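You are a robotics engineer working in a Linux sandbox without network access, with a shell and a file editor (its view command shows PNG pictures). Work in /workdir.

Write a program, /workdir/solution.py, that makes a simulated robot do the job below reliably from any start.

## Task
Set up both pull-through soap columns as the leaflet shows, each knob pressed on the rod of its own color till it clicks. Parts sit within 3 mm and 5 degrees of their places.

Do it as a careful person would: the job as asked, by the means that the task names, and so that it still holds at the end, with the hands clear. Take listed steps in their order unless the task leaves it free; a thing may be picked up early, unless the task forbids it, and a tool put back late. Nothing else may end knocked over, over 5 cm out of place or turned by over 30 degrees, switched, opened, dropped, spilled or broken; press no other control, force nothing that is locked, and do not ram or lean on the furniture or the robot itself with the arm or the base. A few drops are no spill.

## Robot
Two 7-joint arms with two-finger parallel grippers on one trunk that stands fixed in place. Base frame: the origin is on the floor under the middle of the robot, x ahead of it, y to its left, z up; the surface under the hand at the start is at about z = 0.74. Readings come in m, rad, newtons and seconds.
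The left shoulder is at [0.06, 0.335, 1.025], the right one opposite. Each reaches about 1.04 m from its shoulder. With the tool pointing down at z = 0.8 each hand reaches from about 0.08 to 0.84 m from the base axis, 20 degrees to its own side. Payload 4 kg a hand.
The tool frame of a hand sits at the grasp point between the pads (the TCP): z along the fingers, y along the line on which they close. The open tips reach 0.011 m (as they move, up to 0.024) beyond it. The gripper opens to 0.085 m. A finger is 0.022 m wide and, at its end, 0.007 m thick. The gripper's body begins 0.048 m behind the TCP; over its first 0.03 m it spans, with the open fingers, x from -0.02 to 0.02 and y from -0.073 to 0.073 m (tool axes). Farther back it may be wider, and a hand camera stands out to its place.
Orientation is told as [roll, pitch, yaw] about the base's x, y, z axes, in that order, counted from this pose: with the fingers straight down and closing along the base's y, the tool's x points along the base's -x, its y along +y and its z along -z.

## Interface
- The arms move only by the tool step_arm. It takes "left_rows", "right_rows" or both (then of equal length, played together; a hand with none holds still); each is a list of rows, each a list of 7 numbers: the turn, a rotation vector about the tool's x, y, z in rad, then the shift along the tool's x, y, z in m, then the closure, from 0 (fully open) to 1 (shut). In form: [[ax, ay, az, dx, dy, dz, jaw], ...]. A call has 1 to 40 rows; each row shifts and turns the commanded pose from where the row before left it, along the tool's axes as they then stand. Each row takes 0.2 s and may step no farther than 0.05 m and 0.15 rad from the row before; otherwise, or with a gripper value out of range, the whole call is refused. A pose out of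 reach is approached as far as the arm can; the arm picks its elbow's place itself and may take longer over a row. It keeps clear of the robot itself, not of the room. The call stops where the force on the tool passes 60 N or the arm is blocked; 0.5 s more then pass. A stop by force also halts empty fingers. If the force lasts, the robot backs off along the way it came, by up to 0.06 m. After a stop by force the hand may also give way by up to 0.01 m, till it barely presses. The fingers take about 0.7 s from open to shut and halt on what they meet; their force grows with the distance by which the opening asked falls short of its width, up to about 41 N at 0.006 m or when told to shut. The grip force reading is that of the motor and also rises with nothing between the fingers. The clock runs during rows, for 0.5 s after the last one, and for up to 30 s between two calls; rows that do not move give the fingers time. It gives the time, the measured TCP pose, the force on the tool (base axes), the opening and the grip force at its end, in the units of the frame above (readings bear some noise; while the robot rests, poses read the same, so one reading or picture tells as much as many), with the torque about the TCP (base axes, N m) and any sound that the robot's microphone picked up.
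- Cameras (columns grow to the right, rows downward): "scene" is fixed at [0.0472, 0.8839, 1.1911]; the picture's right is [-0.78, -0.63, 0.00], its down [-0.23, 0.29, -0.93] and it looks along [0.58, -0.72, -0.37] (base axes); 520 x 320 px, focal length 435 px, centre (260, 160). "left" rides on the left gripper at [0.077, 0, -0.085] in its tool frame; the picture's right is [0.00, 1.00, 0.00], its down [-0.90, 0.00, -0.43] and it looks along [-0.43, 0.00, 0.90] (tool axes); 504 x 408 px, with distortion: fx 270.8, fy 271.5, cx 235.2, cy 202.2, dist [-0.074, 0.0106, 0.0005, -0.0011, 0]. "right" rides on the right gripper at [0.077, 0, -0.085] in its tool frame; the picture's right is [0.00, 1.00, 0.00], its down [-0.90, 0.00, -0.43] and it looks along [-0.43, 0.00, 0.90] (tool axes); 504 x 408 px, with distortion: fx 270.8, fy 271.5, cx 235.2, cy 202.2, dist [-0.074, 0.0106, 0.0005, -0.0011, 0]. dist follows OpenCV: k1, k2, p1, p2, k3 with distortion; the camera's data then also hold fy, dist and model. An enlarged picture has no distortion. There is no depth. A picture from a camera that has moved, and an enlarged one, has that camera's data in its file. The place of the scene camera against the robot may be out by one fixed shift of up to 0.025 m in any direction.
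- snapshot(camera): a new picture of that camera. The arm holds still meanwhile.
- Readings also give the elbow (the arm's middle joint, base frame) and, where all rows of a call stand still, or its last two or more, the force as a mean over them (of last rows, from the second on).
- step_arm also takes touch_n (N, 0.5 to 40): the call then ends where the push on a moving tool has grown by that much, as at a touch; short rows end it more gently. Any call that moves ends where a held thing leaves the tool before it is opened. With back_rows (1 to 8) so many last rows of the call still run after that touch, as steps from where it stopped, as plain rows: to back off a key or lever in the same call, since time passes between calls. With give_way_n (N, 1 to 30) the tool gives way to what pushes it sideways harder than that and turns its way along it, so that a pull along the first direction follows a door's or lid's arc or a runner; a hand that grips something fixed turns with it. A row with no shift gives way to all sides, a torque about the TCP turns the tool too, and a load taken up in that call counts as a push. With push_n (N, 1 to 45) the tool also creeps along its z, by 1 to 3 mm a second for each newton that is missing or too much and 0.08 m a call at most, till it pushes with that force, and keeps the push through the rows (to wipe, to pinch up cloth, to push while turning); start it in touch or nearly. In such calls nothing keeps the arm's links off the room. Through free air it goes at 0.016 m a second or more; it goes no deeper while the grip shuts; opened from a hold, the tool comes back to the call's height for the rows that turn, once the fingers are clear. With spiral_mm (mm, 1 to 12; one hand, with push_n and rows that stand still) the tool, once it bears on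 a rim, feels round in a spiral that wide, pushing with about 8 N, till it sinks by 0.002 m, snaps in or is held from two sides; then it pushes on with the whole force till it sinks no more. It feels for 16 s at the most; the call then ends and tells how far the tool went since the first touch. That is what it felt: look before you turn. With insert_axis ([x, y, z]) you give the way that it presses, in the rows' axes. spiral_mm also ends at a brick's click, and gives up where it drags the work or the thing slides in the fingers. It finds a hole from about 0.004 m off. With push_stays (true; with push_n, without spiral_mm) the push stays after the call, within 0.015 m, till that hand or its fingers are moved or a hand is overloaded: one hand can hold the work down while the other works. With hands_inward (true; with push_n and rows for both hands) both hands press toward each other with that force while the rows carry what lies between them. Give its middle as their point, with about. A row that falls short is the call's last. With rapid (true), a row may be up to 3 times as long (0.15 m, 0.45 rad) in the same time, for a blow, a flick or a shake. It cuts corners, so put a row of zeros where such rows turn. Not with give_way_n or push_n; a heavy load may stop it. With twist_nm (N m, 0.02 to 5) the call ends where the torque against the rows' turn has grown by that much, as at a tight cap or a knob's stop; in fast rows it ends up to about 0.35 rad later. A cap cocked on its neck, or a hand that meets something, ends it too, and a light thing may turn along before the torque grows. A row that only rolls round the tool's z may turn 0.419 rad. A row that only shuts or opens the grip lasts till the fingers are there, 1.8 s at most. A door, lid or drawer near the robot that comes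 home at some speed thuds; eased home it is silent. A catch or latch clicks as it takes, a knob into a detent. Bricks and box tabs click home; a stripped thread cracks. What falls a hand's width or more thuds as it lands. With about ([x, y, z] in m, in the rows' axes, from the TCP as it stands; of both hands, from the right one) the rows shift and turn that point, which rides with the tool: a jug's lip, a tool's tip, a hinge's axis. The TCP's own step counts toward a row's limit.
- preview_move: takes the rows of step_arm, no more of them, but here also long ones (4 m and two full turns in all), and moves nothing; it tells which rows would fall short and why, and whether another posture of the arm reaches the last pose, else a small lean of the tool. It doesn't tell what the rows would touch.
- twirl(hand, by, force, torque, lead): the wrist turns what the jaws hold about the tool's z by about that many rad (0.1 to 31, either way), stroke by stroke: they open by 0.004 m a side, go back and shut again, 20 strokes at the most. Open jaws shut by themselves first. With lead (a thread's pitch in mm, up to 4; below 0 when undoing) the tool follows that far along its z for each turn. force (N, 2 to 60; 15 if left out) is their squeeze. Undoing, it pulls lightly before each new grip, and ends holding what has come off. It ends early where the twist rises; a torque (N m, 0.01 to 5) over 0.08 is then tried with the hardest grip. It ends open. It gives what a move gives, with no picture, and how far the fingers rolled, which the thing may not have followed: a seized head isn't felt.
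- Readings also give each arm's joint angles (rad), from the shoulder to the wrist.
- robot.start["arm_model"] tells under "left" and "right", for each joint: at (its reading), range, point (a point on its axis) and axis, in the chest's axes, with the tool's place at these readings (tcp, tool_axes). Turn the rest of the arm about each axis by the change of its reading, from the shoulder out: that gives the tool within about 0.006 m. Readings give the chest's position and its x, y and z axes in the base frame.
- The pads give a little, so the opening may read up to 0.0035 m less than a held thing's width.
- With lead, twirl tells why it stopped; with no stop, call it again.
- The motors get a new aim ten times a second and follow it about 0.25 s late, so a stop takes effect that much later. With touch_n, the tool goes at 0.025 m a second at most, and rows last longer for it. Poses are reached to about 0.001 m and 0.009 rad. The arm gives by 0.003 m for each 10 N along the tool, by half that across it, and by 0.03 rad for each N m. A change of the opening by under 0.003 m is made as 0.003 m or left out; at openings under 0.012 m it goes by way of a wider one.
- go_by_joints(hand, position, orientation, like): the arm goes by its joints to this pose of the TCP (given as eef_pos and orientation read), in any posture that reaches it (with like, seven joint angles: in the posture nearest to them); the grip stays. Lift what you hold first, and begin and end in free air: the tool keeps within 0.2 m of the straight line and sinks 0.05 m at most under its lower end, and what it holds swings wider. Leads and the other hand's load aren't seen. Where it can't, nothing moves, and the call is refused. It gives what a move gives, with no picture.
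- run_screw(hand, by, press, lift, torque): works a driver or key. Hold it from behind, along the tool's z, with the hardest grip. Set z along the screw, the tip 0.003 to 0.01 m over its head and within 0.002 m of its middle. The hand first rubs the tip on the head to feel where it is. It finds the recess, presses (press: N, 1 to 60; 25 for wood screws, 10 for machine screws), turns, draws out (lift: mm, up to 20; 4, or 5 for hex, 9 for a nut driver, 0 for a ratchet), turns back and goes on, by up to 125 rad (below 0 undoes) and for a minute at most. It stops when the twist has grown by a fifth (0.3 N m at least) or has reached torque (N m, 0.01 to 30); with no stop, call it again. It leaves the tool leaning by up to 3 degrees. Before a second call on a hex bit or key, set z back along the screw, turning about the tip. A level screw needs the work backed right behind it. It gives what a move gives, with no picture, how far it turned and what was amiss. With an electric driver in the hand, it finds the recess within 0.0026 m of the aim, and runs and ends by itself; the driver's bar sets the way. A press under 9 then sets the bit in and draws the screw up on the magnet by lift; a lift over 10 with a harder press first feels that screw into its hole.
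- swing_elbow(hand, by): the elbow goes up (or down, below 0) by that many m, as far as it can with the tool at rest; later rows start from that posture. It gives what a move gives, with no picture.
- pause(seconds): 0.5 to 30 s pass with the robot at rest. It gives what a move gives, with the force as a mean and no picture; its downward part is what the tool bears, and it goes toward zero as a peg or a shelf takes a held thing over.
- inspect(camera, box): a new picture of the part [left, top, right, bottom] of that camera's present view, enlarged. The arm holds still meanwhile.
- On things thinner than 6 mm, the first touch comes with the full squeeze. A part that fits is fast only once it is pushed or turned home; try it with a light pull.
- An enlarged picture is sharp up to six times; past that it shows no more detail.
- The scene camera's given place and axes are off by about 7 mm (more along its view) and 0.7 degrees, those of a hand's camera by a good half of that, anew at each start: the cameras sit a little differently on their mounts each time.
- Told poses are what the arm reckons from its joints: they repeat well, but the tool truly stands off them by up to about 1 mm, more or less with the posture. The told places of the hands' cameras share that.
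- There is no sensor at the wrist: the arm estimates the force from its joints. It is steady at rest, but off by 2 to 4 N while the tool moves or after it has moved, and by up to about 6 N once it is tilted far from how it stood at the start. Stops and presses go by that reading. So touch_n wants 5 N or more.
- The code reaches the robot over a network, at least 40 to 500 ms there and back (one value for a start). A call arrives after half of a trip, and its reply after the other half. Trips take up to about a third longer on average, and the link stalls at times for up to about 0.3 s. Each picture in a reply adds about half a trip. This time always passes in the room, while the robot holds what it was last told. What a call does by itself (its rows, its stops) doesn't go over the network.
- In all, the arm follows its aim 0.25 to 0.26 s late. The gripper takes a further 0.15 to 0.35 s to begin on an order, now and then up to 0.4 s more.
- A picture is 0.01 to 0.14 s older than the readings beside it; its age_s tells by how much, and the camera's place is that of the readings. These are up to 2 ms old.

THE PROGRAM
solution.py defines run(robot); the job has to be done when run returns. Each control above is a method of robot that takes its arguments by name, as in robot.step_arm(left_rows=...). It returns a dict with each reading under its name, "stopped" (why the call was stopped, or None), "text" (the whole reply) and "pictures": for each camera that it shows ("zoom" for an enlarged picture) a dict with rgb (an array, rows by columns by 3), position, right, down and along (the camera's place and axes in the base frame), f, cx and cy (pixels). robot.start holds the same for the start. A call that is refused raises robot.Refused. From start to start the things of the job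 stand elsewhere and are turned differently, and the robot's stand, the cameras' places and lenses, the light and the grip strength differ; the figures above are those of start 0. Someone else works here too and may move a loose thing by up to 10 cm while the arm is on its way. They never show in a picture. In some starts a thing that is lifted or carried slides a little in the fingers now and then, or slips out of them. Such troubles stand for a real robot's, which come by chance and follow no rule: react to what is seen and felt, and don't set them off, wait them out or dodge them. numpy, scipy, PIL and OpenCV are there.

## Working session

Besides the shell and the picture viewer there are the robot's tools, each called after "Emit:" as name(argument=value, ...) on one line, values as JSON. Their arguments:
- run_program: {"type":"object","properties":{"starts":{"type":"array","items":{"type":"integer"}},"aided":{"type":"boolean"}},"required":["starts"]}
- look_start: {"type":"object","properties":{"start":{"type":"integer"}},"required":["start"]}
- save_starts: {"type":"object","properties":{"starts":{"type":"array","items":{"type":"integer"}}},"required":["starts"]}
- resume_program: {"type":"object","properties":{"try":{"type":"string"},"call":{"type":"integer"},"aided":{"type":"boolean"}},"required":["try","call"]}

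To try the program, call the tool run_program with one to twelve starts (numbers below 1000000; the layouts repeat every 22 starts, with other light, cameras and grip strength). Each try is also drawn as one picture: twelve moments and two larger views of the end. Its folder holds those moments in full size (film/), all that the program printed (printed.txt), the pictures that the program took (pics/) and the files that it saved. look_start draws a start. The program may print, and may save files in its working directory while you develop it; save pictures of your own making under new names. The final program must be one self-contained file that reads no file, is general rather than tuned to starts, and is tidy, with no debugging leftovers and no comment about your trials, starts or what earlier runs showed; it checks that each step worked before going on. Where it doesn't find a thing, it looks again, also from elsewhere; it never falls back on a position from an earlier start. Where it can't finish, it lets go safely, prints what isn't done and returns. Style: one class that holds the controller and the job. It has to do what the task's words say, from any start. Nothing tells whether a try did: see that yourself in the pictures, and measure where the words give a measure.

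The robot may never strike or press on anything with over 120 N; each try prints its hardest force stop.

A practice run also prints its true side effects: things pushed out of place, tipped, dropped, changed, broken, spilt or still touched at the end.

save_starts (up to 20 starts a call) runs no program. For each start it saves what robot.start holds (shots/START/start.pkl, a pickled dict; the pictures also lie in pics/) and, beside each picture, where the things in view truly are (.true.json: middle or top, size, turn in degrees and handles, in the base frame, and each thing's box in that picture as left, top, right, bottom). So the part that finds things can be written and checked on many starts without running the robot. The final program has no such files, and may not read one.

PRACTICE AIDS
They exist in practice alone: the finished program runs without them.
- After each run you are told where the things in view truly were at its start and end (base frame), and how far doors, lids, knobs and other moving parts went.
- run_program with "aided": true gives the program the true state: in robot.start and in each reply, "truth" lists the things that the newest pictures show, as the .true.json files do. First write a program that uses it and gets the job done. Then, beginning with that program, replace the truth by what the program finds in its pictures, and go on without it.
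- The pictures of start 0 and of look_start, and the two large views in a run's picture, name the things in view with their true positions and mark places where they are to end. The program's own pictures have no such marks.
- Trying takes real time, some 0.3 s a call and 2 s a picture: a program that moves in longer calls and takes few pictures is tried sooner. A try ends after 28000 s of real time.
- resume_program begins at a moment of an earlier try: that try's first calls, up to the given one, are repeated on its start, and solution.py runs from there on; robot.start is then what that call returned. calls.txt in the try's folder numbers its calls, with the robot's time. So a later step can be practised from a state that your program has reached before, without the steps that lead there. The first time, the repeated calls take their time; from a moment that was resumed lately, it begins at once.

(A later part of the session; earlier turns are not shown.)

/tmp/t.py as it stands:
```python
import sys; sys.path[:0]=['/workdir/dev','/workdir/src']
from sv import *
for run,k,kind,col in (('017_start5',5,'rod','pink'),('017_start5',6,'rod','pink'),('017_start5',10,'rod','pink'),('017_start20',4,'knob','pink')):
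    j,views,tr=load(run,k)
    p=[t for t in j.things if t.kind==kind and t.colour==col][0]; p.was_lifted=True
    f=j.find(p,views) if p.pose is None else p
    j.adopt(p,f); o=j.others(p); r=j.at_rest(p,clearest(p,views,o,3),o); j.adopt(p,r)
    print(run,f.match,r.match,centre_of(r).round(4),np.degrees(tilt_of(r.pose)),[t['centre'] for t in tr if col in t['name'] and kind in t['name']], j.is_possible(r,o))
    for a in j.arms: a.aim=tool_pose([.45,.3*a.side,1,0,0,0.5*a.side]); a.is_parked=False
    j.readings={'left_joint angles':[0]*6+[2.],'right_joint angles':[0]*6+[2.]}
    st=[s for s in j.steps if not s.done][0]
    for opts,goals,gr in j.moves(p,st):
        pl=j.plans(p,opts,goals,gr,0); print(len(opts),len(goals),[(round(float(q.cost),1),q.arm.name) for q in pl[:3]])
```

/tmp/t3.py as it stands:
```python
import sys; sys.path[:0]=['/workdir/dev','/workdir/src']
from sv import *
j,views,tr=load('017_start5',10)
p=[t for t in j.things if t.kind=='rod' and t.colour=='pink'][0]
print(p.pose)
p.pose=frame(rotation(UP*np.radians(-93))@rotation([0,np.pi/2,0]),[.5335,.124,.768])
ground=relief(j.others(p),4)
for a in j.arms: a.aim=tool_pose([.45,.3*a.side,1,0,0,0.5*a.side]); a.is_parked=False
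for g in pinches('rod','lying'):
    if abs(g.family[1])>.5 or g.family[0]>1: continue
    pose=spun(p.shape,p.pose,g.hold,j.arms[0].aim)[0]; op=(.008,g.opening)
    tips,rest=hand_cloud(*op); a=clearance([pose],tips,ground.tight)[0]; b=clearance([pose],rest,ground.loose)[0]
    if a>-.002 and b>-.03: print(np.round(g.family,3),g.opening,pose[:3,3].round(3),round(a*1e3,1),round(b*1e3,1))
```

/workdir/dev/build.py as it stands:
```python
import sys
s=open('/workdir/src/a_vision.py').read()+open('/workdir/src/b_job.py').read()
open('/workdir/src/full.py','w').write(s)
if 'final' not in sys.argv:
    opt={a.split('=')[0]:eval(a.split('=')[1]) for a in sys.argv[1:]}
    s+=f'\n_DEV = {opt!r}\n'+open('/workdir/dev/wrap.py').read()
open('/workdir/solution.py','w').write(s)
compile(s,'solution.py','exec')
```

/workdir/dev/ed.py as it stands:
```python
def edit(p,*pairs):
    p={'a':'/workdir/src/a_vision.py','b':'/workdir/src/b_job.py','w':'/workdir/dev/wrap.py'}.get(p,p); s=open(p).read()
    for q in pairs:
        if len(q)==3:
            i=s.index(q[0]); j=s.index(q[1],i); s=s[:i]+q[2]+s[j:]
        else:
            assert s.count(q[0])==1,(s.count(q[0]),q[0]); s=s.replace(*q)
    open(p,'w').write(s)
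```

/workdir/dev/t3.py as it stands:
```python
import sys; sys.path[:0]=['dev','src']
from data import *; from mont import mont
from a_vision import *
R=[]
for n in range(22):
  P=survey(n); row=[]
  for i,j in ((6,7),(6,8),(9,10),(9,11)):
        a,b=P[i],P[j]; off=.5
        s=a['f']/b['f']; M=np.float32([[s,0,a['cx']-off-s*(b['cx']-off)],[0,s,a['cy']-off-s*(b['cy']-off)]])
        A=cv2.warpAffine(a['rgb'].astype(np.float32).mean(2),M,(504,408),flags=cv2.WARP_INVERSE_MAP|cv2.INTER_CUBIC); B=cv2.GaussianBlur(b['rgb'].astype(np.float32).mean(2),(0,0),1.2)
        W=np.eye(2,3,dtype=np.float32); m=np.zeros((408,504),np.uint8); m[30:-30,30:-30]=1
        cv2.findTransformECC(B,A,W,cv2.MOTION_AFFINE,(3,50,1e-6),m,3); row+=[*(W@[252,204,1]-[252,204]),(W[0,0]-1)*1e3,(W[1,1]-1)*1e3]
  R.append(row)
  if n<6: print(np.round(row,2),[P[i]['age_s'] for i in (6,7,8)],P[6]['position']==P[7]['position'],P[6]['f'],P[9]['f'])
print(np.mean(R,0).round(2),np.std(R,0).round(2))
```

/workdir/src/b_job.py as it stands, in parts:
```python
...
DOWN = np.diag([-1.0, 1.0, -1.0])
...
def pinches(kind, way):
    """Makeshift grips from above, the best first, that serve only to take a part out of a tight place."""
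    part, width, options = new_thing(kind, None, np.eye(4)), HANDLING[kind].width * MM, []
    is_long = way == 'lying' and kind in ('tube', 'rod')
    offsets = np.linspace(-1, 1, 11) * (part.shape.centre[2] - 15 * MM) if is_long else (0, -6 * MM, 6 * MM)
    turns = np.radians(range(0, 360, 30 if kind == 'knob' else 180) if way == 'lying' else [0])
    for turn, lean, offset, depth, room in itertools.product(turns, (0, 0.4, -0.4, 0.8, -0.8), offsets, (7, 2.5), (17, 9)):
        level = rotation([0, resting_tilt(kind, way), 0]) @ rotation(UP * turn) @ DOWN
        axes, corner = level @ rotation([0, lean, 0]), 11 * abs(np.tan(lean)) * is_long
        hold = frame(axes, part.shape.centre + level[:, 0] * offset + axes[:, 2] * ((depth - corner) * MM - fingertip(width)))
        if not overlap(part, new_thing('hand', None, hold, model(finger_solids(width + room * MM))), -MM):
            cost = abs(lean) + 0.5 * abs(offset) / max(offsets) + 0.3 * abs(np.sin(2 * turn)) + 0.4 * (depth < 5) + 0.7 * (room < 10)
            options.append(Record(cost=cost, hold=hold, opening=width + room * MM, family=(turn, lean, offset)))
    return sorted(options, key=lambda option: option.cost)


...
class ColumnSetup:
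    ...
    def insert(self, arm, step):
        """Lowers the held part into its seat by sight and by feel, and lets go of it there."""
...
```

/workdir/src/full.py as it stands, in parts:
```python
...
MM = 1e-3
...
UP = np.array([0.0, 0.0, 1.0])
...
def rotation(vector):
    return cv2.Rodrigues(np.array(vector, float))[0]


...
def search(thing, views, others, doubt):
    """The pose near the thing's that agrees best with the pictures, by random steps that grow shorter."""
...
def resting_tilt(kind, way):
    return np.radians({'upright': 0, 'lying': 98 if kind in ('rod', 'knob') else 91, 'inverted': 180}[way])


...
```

```bash
cd /workdir && export OMP_NUM_THREADS=1; cat > /tmp/e5.py <<'EOF'
import sys; sys.path.insert(0,'/workdir/dev')
from ed import edit
edit('b',
("(part.shape.centre[2] - 15 * MM) if is_long","(part.shape.centre[2] - 18 * MM) if is_long"),
("        level = rotation([0, resting_tilt(kind, way), 0]) @ rotation(UP * turn) @ DOWN\n","        level = rotation([0, np.pi / 2 if is_long else resting_tilt(kind, way), 0]) @ rotation(UP * turn) @ DOWN\n"),
)
EOF
python /tmp/e5.py; python dev/build.py; python /tmp/t3.py; python /tmp/t.py & for s in 1 18 38 48 58 68 78 88 98; do python dev/t12.py $s $((s+1)); done; wait
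```

```text
None
[ 0.     0.    -0.036] 0.025 [0.532 0.097 0.79 ] 1.6 -11.2
[ 0.     0.4   -0.036] 0.025 [0.533 0.106 0.788] -1.0 18.5
[ 0.     0.    -0.044] 0.025 [0.533 0.106 0.79 ] 1.6 11.0
[ 0.     0.4   -0.018] 0.025 [0.532 0.09  0.792] 1.8 -23.2
[ 0.     0.4   -0.027] 0.025 [0.532 0.099 0.792] 1.8 22.6
[ 0.     0.4   -0.036] 0.025 [0.533 0.107 0.792] 4.6 22.6
[ 0.     0.    -0.036] 0.017 [0.532 0.097 0.79 ] 1.6 -11.2
[ 0.     0.4   -0.036] 0.017 [0.533 0.106 0.788] -1.0 18.5
[ 0.     0.    -0.044] 0.017 [0.533 0.106 0.79 ] 1.6 11.0
[ 0.     0.4   -0.018] 0.017 [0.532 0.09  0.792] 1.8 -23.5
[ 0.     0.4   -0.027] 0.017 [0.532 0.099 0.792] 1.8 22.6
[ 0.     0.4   -0.036] 0.017 [0.533 0.107 0.792] 4.6 22.6
1 rod lying [ 99 -43  28] [0.9 0.5 0. ] rL67*/2.7 rL66*/1.7 rR0/0.5 OK 12s
18 rod lying [-64  52  28] [-0.8 -0.6  0.1]  rR90*/1.8 rR58*/1.5 rL0/0.0 OK 11s
38 rod lying [114   5  28] [-0.1  1.   0. ]  rL67*/2.7 rL66*/1.6 rR12/1.3 OK 12s
48 rod lying [10 60 26] [ 0.9 -0.3  0.1]  FAIL Mishap: no hand can take the r 4s
58 rod lying [-100    5   28] [-0.4 -0.9 -0. ]  FAIL Mishap: no hand can take the r 4s
68 rod lying [118  38  28] [-1.  -0.1 -0. ] rL90*/1.4 rL66*/1.2 rR0/0.0 OK 6s
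78 rod lying [141   4  26] [-0.6 -0.8  0.1]  rL90*/1.6 rL66*/1.2 rL0/0.0 OK 7s
88 rod lying [69 41 28] [-1.  -0.1  0. ] rL113*/2.5 rL66*/1.1 rL0/0.0 OK 10s
98 rod lying [119 -94  13] [ 0.1  1.  -0.1]  rR90*/1.2 rR66*/1.2 rL0/0.0 OK 7s
017_start5 0.6188043455691865 0.6382565694947127 [0.5323 0.0618 0.768 ] 90.00000000004879 [[0.53, 0.061, 0.768]] True
144 6 []
144 9 []
402 18 [(1.8, 'left'), (2.0, 'left'), (2.0, 'left')]
017_start5 0.6596861390109456 0.6372051555013574 [0.5323 0.0606 0.7696] 88.57797948388502 [[0.53, 0.061, 0.768]] True
144 6 []
144 9 []
402 18 [(1.8, 'left'), (2.0, 'left'), (2.0, 'left')]
017_start5 0.650105560565678 0.6495673822382579 [0.5285 0.0616 0.7684] 89.09827848252667 [[0.53, 0.061, 0.768]] True
144 6 []
144 9 []
402 18 [(1.8, 'left'), (2.0, 'left'), (2.0, 'left')]
017_start20 0.5295980002062154 0.6954441708897762 [0.5231 0.0033 0.7535] 100.34286204566709 [[0.525, 0.002, 0.752]] True
48 6 []
48 7 []
720 18 [(2.2, 'left'), (2.8, 'left'), (2.8, 'right')]
```

```bash
cd /workdir && python dev/build.py drops=2 "among=[5,6,7,8,9,10]" seed=3
```

```text
(no output)
```

Emit:
run_program(starts=[5,20,10,19,0,7,13,14], aided=true)

```text
start 5: the program ran to its end; ended at 774 s after 494 calls; force stops 0; side effects: none; picture: runs/018_start5/film.png
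truly, at the start (base frame, m): column stand middle [0.571, -0.023, 0.777], turned 87.0 degrees; double ring yoke middle [0.65, 0.276, 0.75], turned 179.0 degrees; end cup middle [0.37, 0.255, 0.756], turned -180.0 degrees; column tube middle [0.337, 0.149, 0.789], turned 122.0 degrees; pink disc rod middle [0.496, 0.206, 0.809], turned -85.0 degrees; spoked rod guide middle [0.358, 0.35, 0.753], turned -58.0 degrees; end cup middle [0.638, -0.406, 0.756], turned -162.0 degrees; column tube middle [0.477, -0.416, 0.791], turned -81.0 degrees; teal disc rod middle [0.585, -0.225, 0.809], turned -110.0 degrees; spoked rod guide middle [0.379, -0.439, 0.752], turned -144.0 degrees; pink knob middle [0.507, -0.202, 0.755], turned -90.0 degrees; teal knob middle [0.548, -0.308, 0.757], turned -144.0 degrees; right column parts board middle [0.49, -0.32, 0.746], turned -90.0 degrees; left column parts board middle [0.492, 0.256, 0.746], turned -85.0 degrees
truly, at the end (base frame, m): column stand middle [0.572, -0.023, 0.777], turned 87.0 degrees; double ring yoke middle [0.572, -0.024, 0.81], turned 87.0 degrees; end cup middle [0.576, 0.04, 0.767], turned -180.0 degrees; column tube middle [0.576, 0.04, 0.806], turned 120.0 degrees; pink disc rod middle [0.577, 0.04, 0.824], turned -154.0 degrees; spoked rod guide middle [0.577, 0.04, 0.852], turned -58.0 degrees; end cup middle [0.569, -0.087, 0.767], turned -162.0 degrees; column tube middle [0.568, -0.087, 0.806], turned -82.0 degrees; teal disc rod middle [0.569, -0.087, 0.824], turned -110.0 degrees; spoked rod guide middle [0.569, -0.086, 0.852], turned -127.0 degrees; pink knob middle [0.577, 0.04, 0.888], turned -76.0 degrees; teal knob middle [0.569, -0.087, 0.888], turned -151.0 degrees; right column parts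 board middle [0.49, -0.32, 0.746], turned -90.0 degrees; left column parts board middle [0.492, 0.256, 0.746], turned -85.0 degrees
Mishap: the rod slipped out of the left hand.
Mishap: the knob slipped out of the right hand.
Both columns are set up.

start 20: the program ran to its end; ended at 1186 s after 716 calls; force stops 0; side effects: pt knob1 on the floor; picture: runs/018_start20/film.png
truly, at the start (base frame, m): column stand middle [0.48, 0.054, 0.777], turned -135.0 degrees; double ring yoke middle [0.601, 0.422, 0.75], turned 130.0 degrees; end cup middle [0.378, 0.362, 0.756], turned -105.0 degrees; column tube middle [0.375, 0.468, 0.791], turned 85.0 degrees; pink disc rod middle [0.466, 0.293, 0.809], turned -71.0 degrees; spoked rod guide middle [0.293, 0.478, 0.752], turned 154.0 degrees; end cup middle [0.324, -0.21, 0.756], turned -115.0 degrees; column tube middle [0.595, -0.284, 0.791], turned 76.0 degrees; teal disc rod middle [0.48, -0.121, 0.809], turned -43.0 degrees; spoked rod guide middle [0.327, -0.317, 0.753], turned 160.0 degrees; pink knob middle [0.484, -0.34, 0.755], turned -108.0 degrees; teal knob middle [0.285, -0.11, 0.754], turned -111.0 degrees; right column parts board middle [0.449, -0.22, 0.746], turned -92.0 degrees; left column parts board middle [0.45, 0.39, 0.746], turned -92.0 degrees
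truly, at the end (base frame, m): column stand middle [0.48, 0.054, 0.777], turned -135.0 degrees; double ring yoke middle [0.48, 0.055, 0.81], turned 45.0 degrees; end cup middle [0.525, 0.1, 0.767], turned -105.0 degrees; column tube middle [0.525, 0.099, 0.806], turned 85.0 degrees; pink disc rod middle [0.524, 0.099, 0.824], turned -71.0 degrees; spoked rod guide middle [0.525, 0.099, 0.852], turned 154.0 degrees; end cup middle [0.435, 0.009, 0.767], turned -115.0 degrees; column tube middle [0.436, 0.01, 0.806], turned 76.0 degrees; teal disc rod middle [0.435, 0.01, 0.824], turned -43.0 degrees; spoked rod guide middle [0.435, 0.01, 0.852], turned 161.0 degrees; pink knob middle [0.484, -0.34, 0.755], turned -108.0 degrees; teal knob middle [0.318, -0.093, 0.011], turned -8.0 degrees; left column parts board middle [0.45, 0.39, 0.746], turned -92.0 degrees; thumb nut middle [0.518, -0.768, 0.746], turned -90.0 degrees; thumb nut middle [0.592, -0.768, 0.746], turned -90.0 degrees
Mishap: the knob slipped out of the right hand.
Mishap: the knob was not found.
Mishap: the knob was not found.
Mishap: the knob was not found.
Mishap: the knob was not found.
Mishap: the knob was not found.
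Mishap: the knob was not found.
Mishap: the knob was not found.
Mishap: the knob was not found.
Mishap: the knob was not found.
Mishap: the knob was not found.
Mishap: the knob was not found.
Not done: teal knob, pink knob.

start 10: the program ran to its end; ended at 740 s after 460 calls; force stops 0; side effects: none; picture: runs/018_start10/film.png
truly, at the start (base frame, m): column stand middle [0.548, -0.082, 0.777], turned -145.0 degrees; double ring yoke middle [0.624, 0.272, 0.75], turned 93.0 degrees; end cup middle [0.394, 0.205, 0.756], turned -135.0 degrees; column tube middle [0.488, 0.245, 0.791], turned 172.0 degrees; pink disc rod middle [0.488, 0.327, 0.809], turned -145.0 degrees; spoked rod guide middle [0.374, 0.287, 0.753], turned 106.0 degrees; end cup middle [0.638, -0.295, 0.756], turned -28.0 degrees; column tube middle [0.474, -0.392, 0.791], turned -102.0 degrees; teal disc rod middle [0.533, -0.284, 0.809], turned 168.0 degrees; spoked rod guide middle [0.369, -0.461, 0.753], turned 93.0 degrees; pink knob middle [0.349, -0.336, 0.757], turned -52.0 degrees; teal knob middle [0.586, -0.468, 0.757], turned 9.0 degrees; right column parts board middle [0.502, -0.384, 0.746], turned -88.0 degrees; left column parts board middle [0.507, 0.224, 0.746], turned -73.0 degrees
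truly, at the end (base frame, m): column stand middle [0.548, -0.082, 0.777], turned -145.0 degrees; double ring yoke middle [0.549, -0.082, 0.81], turned 34.0 degrees; end cup middle [0.601, -0.046, 0.767], turned -135.0 degrees; column tube middle [0.601, -0.045, 0.806], turned 173.0 degrees; pink disc rod middle [0.602, -0.046, 0.824], turned -152.0 degrees; spoked rod guide middle [0.602, -0.046, 0.852], turned 105.0 degrees; end cup middle [0.497, -0.119, 0.767], turned -30.0 degrees; column tube middle [0.497, -0.118, 0.806], turned -102.0 degrees; teal disc rod middle [0.497, -0.117, 0.824], turned 169.0 degrees; spoked rod guide middle [0.497, -0.118, 0.852], turned 93.0 degrees; pink knob middle [0.602, -0.046, 0.888], turned 5.0 degrees; teal knob middle [0.497, -0.117, 0.888], turned 5.0 degrees; right column parts board middle [0.502, -0.384, 0.746], turned -88.0 degrees
Mishap: the rod slipped out of the left hand.
Mishap: the knob slipped out of the right hand.
Both columns are set up.

start 19: the program ran to its end; ended at 831 s after 513 calls; force stops 0; side effects: none; picture: runs/018_start19/film.png
truly, at the start (base frame, m): column stand middle [0.428, -0.114, 0.777], turned -10.0 degrees; double ring yoke middle [0.553, 0.318, 0.75], turned 43.0 degrees; end cup middle [0.323, 0.108, 0.755], turned 151.0 degrees; column tube middle [0.377, 0.312, 0.791], turned -97.0 degrees; pink disc rod middle [0.42, 0.188, 0.809], turned -83.0 degrees; spoked rod guide middle [0.27, 0.296, 0.753], turned 4.0 degrees; end cup middle [0.267, -0.253, 0.756], turned 109.0 degrees; column tube middle [0.379, -0.411, 0.791], turned -6.0 degrees; teal disc rod middle [0.3, -0.373, 0.809], turned 42.0 degrees; spoked rod guide middle [0.508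, -0.382, 0.753], turned -118.0 degrees; pink knob middle [0.546, -0.253, 0.757], turned 154.0 degrees; teal knob middle [0.467, -0.457, 0.757], turned -21.0 degrees; right column parts board middle [0.406, -0.353, 0.746], turned -93.0 degrees; left column parts board middle [0.414, 0.238, 0.746], turned -83.0 degrees; column mould leaflet middle [0.75, -0.128, 0.873], turned -85.0 degrees
truly, at the end (base frame, m): column stand middle [0.428, -0.114, 0.777], turned -10.0 degrees; double ring yoke middle [0.427, -0.114, 0.81], turned -10.0 degrees; end cup middle [0.364, -0.103, 0.767], turned 165.0 degrees; column tube middle [0.363, -0.104, 0.806], turned -97.0 degrees; pink disc rod middle [0.363, -0.104, 0.824], turned -83.0 degrees; spoked rod guide middle [0.363, -0.104, 0.852], turned 3.0 degrees; end cup middle [0.491, -0.124, 0.767], turned 102.0 degrees; column tube middle [0.491, -0.124, 0.806], turned -5.0 degrees; teal disc rod middle [0.491, -0.125, 0.824], turned 42.0 degrees; spoked rod guide middle [0.49, -0.125, 0.852], turned -118.0 degrees; pink knob middle [0.363, -0.104, 0.888], turned 154.0 degrees; teal knob middle [0.491, -0.125, 0.888], turned -16.0 degrees; right column parts board middle [0.406, -0.353, 0.746], turned -93.0 degrees; left column parts board middle [0.414, 0.238, 0.746], turned -83.0 degrees
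Mishap: the cup slipped out of the left hand.
Mishap: the rod slipped out of the right hand.
Mishap: the knob slipped out of the right hand.
Both columns are set up.

start 0: the program ran to its end; ended at 842 s after 507 calls; force stops 0; side effects: none; picture: runs/018_start0/film.png
truly, at the start (base frame, m): column stand middle [0.602, 0.073, 0.777], turned -87.0 degrees; double ring yoke middle [0.665, 0.438, 0.75], turned -120.0 degrees; end cup middle [0.518, 0.394, 0.756], turned 133.0 degrees; column tube middle [0.627, 0.265, 0.791], turned -70.0 degrees; pink disc rod middle [0.545, 0.316, 0.809], turned -87.0 degrees; spoked rod guide middle [0.404, 0.427, 0.753], turned -21.0 degrees; end cup middle [0.389, -0.132, 0.755], turned -19.0 degrees; column tube middle [0.662, -0.129, 0.791], turned -130.0 degrees; teal disc rod middle [0.589, -0.339, 0.809], turned -19.0 degrees; spoked rod guide middle [0.697, -0.324, 0.753], turned 127.0 degrees; pink knob middle [0.572, -0.118, 0.755], turned 159.0 degrees; teal knob middle [0.478, -0.171, 0.757], turned -129.0 degrees; right column parts board middle [0.552, -0.236, 0.746], turned -89.0 degrees; left column parts board middle [0.543, 0.366, 0.746], turned -87.0 degrees
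truly, at the end (base frame, m): column stand middle [0.602, 0.073, 0.777], turned -87.0 degrees; double ring yoke middle [0.602, 0.073, 0.81], turned -87.0 degrees; end cup middle [0.599, 0.137, 0.767], turned 147.0 degrees; column tube middle [0.6, 0.137, 0.806], turned -70.0 degrees; pink disc rod middle [0.601, 0.137, 0.824], turned -93.0 degrees; spoked rod guide middle [0.6, 0.137, 0.852], turned -155.0 degrees; end cup middle [0.606, 0.01, 0.767], turned -49.0 degrees; column tube middle [0.606, 0.01, 0.806], turned -133.0 degrees; teal disc rod middle [0.606, 0.011, 0.824], turned -13.0 degrees; spoked rod guide middle [0.606, 0.011, 0.852], turned 127.0 degrees; pink knob middle [0.601, 0.137, 0.888], turned 173.0 degrees; teal knob middle [0.606, 0.011, 0.888], turned -129.0 degrees; left column parts board middle [0.543, 0.366, 0.746], turned -87.0 degrees
Mishap: the rod slipped out of the right hand.
Mishap: the guide slipped out of the left hand.
Both columns are set up.

start 7: the program ran to its end; ended at 765 s after 548 calls; force stops 0; side effects: none; picture: runs/018_start7/film.png
truly, at the start (base frame, m): column stand middle [0.539, 0.01, 0.777], turned 152.0 degrees; double ring yoke middle [0.598, 0.233, 0.75], turned -115.0 degrees; end cup middle [0.336, 0.339, 0.755], turned -38.0 degrees; column tube middle [0.524, 0.386, 0.791], turned -64.0 degrees; pink disc rod middle [0.487, 0.276, 0.809], turned -113.0 degrees; spoked rod guide middle [0.643, 0.394, 0.752], turned -113.0 degrees; end cup middle [0.574, -0.249, 0.756], turned -101.0 degrees; column tube middle [0.561, -0.326, 0.791], turned 85.0 degrees; teal disc rod middle [0.431, -0.353, 0.809], turned 55.0 degrees; spoked rod guide middle [0.348, -0.357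, 0.752], turned -22.0 degrees; pink knob middle [0.682, -0.315, 0.751], turned -112.0 degrees; teal knob middle [0.502, -0.163, 0.757], turned -108.0 degrees; left column parts board middle [0.507, 0.322, 0.746], turned -113.0 degrees; right column parts board middle [0.514, -0.267, 0.746], turned -90.0 degrees; column mould leaflet middle [0.912, -0.019, 0.873], turned -82.0 degrees
truly, at the end (base frame, m): column stand middle [0.539, 0.01, 0.777], turned 152.0 degrees; double ring yoke middle [0.539, 0.01, 0.81], turned -27.0 degrees; end cup middle [0.482, 0.039, 0.767], turned 162.0 degrees; column tube middle [0.482, 0.038, 0.806], turned -58.0 degrees; pink disc rod middle [0.481, 0.038, 0.824], turned -113.0 degrees; spoked rod guide middle [0.482, 0.038, 0.852], turned -103.0 degrees; end cup middle [0.597, -0.019, 0.767], turned -71.0 degrees; column tube middle [0.596, -0.019, 0.806], turned 85.0 degrees; teal disc rod middle [0.597, -0.018, 0.824], turned 55.0 degrees; spoked rod guide middle [0.596, -0.019, 0.852], turned -34.0 degrees; pink knob middle [0.481, 0.038, 0.888], turned 13.0 degrees; teal knob middle [0.597, -0.018, 0.888], turned -103.0 degrees; left column parts board middle [0.507, 0.322, 0.746], turned -113.0 degrees; right column parts board middle [0.514, -0.267, 0.746], turned -90.0 degrees
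Mishap: the guide slipped out of the left hand.
Mishap: the guide slipped out of the right hand.
Mishap: the knob slipped out of the right hand.
Both columns are set up.

start 13: the program ran to its end; ended at 1096 s after 804 calls; force stops 0; side effects: none; picture: runs/018_start13/film.png
truly, at the start (base frame, m): column stand middle [0.583, -0.012, 0.777], turned 75.0 degrees; double ring yoke middle [0.639, 0.373, 0.75], turned -168.0 degrees; end cup middle [0.421, 0.283, 0.756], turned -13.0 degrees; column tube middle [0.465, 0.42, 0.791], turned -88.0 degrees; pink disc rod middle [0.496, 0.292, 0.809], turned -83.0 degrees; spoked rod guide middle [0.384, 0.379, 0.753], turned -83.0 degrees; end cup middle [0.34, -0.259, 0.756], turned -51.0 degrees; column tube middle [0.565, -0.387, 0.791], turned 59.0 degrees; teal disc rod middle [0.605, -0.183, 0.809], turned 87.0 degrees; spoked rod guide middle [0.337, -0.348, 0.753], turned -165.0 degrees; pink knob middle [0.645, -0.381, 0.757], turned -8.0 degrees; teal knob middle [0.561, -0.279, 0.757], turned 137.0 degrees; right column parts board middle [0.494, -0.284, 0.746], turned -88.0 degrees; left column parts board middle [0.489, 0.342, 0.746], turned -83.0 degrees
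truly, at the end (base frame, m): column stand middle [0.583, -0.012, 0.777], turned 75.0 degrees; double ring yoke middle [0.583, -0.011, 0.81], turned -105.0 degrees; end cup middle [0.6, 0.051, 0.767], turned 2.0 degrees; column tube middle [0.601, 0.051, 0.806], turned -88.0 degrees; pink disc rod middle [0.602, 0.052, 0.824], turned -88.0 degrees; spoked rod guide middle [0.601, 0.052, 0.852], turned -83.0 degrees; end cup middle [0.567, -0.073, 0.767], turned -51.0 degrees; column tube middle [0.567, -0.072, 0.806], turned 59.0 degrees; teal disc rod middle [0.566, -0.071, 0.824], turned 87.0 degrees; spoked rod guide middle [0.567, -0.071, 0.852], turned -165.0 degrees; pink knob middle [0.645, -0.381, 0.757], turned -8.0 degrees; teal knob middle [0.554, -0.027, 0.776], turned 98.0 degrees; left column parts board middle [0.489, 0.342, 0.746], turned -83.0 degrees; right column parts board middle [0.494, -0.284, 0.746], turned -88.0 degrees
Mishap: the rod slipped out of the left hand.
Mishap: the knob slipped out of the right hand.
Mishap: no hand can take the knob from where it is.
Mishap: no hand can take the knob from where it is.
Mishap: no hand can take the knob from where it is.
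Mishap: no hand can take the knob from where it is.
Mishap: no hand can take the knob from where it is.
Mishap: no hand can take the knob from where it is.
Mishap: no hand can take the knob from where it is.
Mishap: no hand can take the knob from where it is.
Mishap: no hand can take the knob from where it is.
Mishap: no hand can take the knob from where it is.
Mishap: no hand can take the knob from where it is.
Not done: teal knob, pink knob.

start 14: the program ran to its end; ended at 676 s after 484 calls; force stops 0; side effects: none; picture: runs/018_start14/film.png
truly, at the start (base frame, m): column stand middle [0.562, -0.011, 0.777], turned 115.0 degrees; double ring yoke middle [0.647, 0.291, 0.75], turned -94.0 degrees; end cup middle [0.337, 0.37, 0.754], turned -11.0 degrees; column tube middle [0.515, 0.365, 0.791], turned 178.0 degrees; pink disc rod middle [0.482, 0.206, 0.809], turned 59.0 degrees; spoked rod guide middle [0.434, 0.346, 0.753], turned 30.0 degrees; end cup middle [0.362, -0.233, 0.756], turned 25.0 degrees; column tube middle [0.484, -0.392, 0.791], turned 174.0 degrees; teal disc rod middle [0.566, -0.302, 0.809], turned -85.0 degrees; spoked rod guide middle [0.36, -0.364, 0.753], turned 162.0 degrees; pink knob middle [0.649, -0.378, 0.757], turned -149.0 degrees; teal knob middle [0.568, -0.356, 0.757], turned 98.0 degrees; right column parts board middle [0.489, -0.3, 0.746], turned -85.0 degrees; left column parts board middle [0.512, 0.302, 0.746], turned -83.0 degrees
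truly, at the end (base frame, m): column stand middle [0.562, -0.011, 0.777], turned 115.0 degrees; double ring yoke middle [0.563, -0.012, 0.81], turned -65.0 degrees; end cup middle [0.536, 0.046, 0.767], turned -55.0 degrees; column tube middle [0.536, 0.046, 0.806], turned 178.0 degrees; pink disc rod middle [0.537, 0.046, 0.824], turned 59.0 degrees; spoked rod guide middle [0.536, 0.046, 0.852], turned 29.0 degrees; end cup middle [0.59, -0.07, 0.767], turned 25.0 degrees; column tube middle [0.59, -0.07, 0.806], turned 174.0 degrees; teal disc rod middle [0.591, -0.069, 0.824], turned -85.0 degrees; spoked rod guide middle [0.59, -0.069, 0.852], turned 162.0 degrees; pink knob middle [0.537, 0.046, 0.888], turned 124.0 degrees; teal knob middle [0.591, -0.069, 0.888], turned -110.0 degrees; right column parts board middle [0.489, -0.3, 0.746], turned -85.0 degrees; left column parts board middle [0.512, 0.302, 0.746], turned -83.0 degrees
Mishap: the knob slipped out of the right hand.
Mishap: the knob slipped out of the right hand.
Both columns are set up.
```

```bash
cd /workdir && cat > dev/drops.py <<'EOF'
import glob,re,sys
for f in sorted(glob.glob('/workdir/runs/01[2-9]_*/log.txt')+glob.glob('/workdir/runs/0[2-9]*/log.txt')):
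    L=open(f).read().split('\n'); forced=-99; ok='Both' in open(f.replace('log.txt','printed.txt')).read()
    for i,l in enumerate(L):
        if 'FORCED DROP' in l: forced=float(l.split()[0])
        m=re.search(r'TROUBLE.*the (\w+) slipped',l)
        if m:
            t=float(l.split()[0]); k=m.group(1); isf=t-forced<8
            fd=[x for x in L[i:i+200] if re.search(rf'find {k} m',x)][:1]
            print(f.split('/')[3],'F' if isf else 'nat',k,re.sub(r'.*find \w+ ','',fd[0])[:48] if fd else '-', 'ok' if ok else 'FAIL')
EOF
python dev/drops.py | sort -k2,3 | cut -c1-110
```

```text
016_start1 F cup m0.76 [438.7, -195.2, 742.9] t7.9 h-0.9 [1.1s ev FAIL
016_start2 F cup m0.44 [459.7, -5.5, 808.0] t87.9 h132.2 [31.1s e ok
017_start1 F guide m0.75 [524.4, -167.9, 739.9] t4.8 h0.1 [1.4s ev3 ok
017_start17 F guide m0.64 [534.1, -4.1, 741.4] t0.1 h-0.0 [1.1s ev21 ok
017_start21 F guide m0.72 [567.5, 182.8, 740.4] t4.5 h-0.1 [1.4s ev2 ok
017_start6 F guide m0.74 [640.8, 202.4, 739.8] t0.4 h-0.0 [1.3s ev2 ok
018_start0 F guide m0.75 [520.9, 275.9, 764.1] t171.6 h-179.4 [35.2 ok
018_start7 F guide m0.73 [478.9, -213.9, 751.9] t10.9 h-0.6 [35.2s  ok
017_start18 F knob m0.62 [526.9, -90.1, 743.8] t7.1 h-0.0 [1.1s ev3 ok
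017_start20 F knob m0.53 [513.0, 1.6, 751.2] t95.4 h177.8 [34.4s ev FAIL
017_start3 F knob m0.77 [620.6, -333.5, 746.2] t7.5 h0.0 [1.4s ev3 ok
018_start10 F knob m0.83 [763.2, -43.5, 738.2] t3.4 h-0.1 [1.3s ev3 ok
018_start13 F knob m0.73 [562.7, -24.6, 775.2] t91.7 h-29.6 [33.2s  FAIL
018_start14 F knob m0.69 [588.8, -168.5, 743.9] t10.6 h-0.9 [1.3s e ok
018_start14 F knob m0.89 [629.9, -145.1, 739.8] t3.5 h0.0 [1.2s ev4 ok
018_start19 F knob m0.50 [646.8, -220.5, 740.6] t3.8 h1.3 [32.3s ev ok
018_start20 F knob - FAIL
018_start5 F knob m0.90 [673.0, -263.0, 739.4] t3.6 h0.6 [1.2s ev4 ok
018_start7 F knob m0.65 [486.7, -252.2, 755.9] t79.9 h109.0 [32.6s ok
017_start5 F rod m0.64 [535.2, 123.6, 765.9] t89.8 h-114.1 [28.4s FAIL
018_start0 F rod m0.63 [608.4, -147.4, 745.6] t2.3 h0.4 [1.3s ev2 ok
018_start10 F rod m0.73 [503.2, 289.4, 747.9] t0.0 h0.0 [1.4s ev21 ok
018_start13 F rod m0.76 [604.0, 180.1, 762.6] t98.8 h163.9 [5.9s e FAIL
018_start19 F rod m0.74 [344.0, -324.9, 746.4] t0.2 h-0.6 [1.3s ev ok
018_start5 F rod m0.62 [548.9, 159.8, 768.3] t89.6 h-28.7 [28.4s  ok
016_start11 F tube m0.61 [590.3, -314.0, 745.1] t0.2 h-0.0 [25.8s e ok
016_start5 F tube m0.68 [495.2, -363.0, 746.2] t0.1 h-0.0 [2.4s ev FAIL
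016_start7 F tube m0.71 [563.3, 292.5, 746.1] t0.2 h-0.0 [2.3s ev1 ok
016_start8 F tube m0.75 [459.5, 395.3, 745.7] t0.1 h-0.0 [2.5s ev1 ok
016_start0 F yoke m0.71 [609.6, 151.8, 781.0] t19.8 h92.1 [24.4s e ok
016_start12 F yoke m0.86 [547.1, 318.0, 755.3] t7.7 h93.5 [4.5s ev1 ok
016_start0 nat cup m0.92 [597.8, 136.8, 756.2] t0.6 h93.7 [31.1s ev ok
016_start5 nat cup m0.89 [691.8, -234.0, 739.0] t0.3 h-0.1 [1.4s ev FAIL
018_start19 nat cup m0.91 [487.0, -124.1, 759.1] t2.2 h0.4 [29.5s ev ok
013_start10 nat guide m0.80 [380.4, -437.3, 746.8] t1.1 h-0.0 [1.2s ev ok
014_start12 nat guide m0.80 [379.6, 361.7, 745.7] t1.6 h-0.0 [1.1s ev2 ok
018_start7 nat guide m0.82 [568.7, 230.3, 746.2] t0.5 h-0.2 [1.0s ev2 ok
017_start1 nat knob m0.78 [757.9, -135.6, 744.7] t1.1 h0.3 [1.2s ev4 ok
017_start17 nat knob m0.67 [363.0, -205.3, 747.0] t7.6 h0.3 [1.2s ev3 ok
017_start1 nat tube m0.50 [485.5, -180.4, 765.8] t89.3 h149.6 [23.0s ok
012_start7 nat yoke m0.83 [596.4, 233.2, 746.1] t0.1 h65.2 [4.2s ev1 FAIL
016_start1 nat yoke m0.88 [605.2, 254.6, 746.1] t0.2 h88.2 [5.1s ev2 FAIL
016_start5 nat yoke m0.83 [647.8, 276.7, 745.6] t3.4 h177.3 [4.7s ev FAIL
017_start21 nat yoke m0.77 [573.7, 236.0, 746.0] t1.0 h84.9 [4.7s ev1 ok
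017_start5 nat yoke m0.83 [647.6, 277.6, 746.0] t3.4 h0.4 [4.6s ev13 FAIL
```

```bash
cd /workdir && python dev/build.py && rm -rf runs/00[1-9]_*/pics runs/01[0-4]_*/pics && du -sh runs
```

```text
5.5G	runs
```

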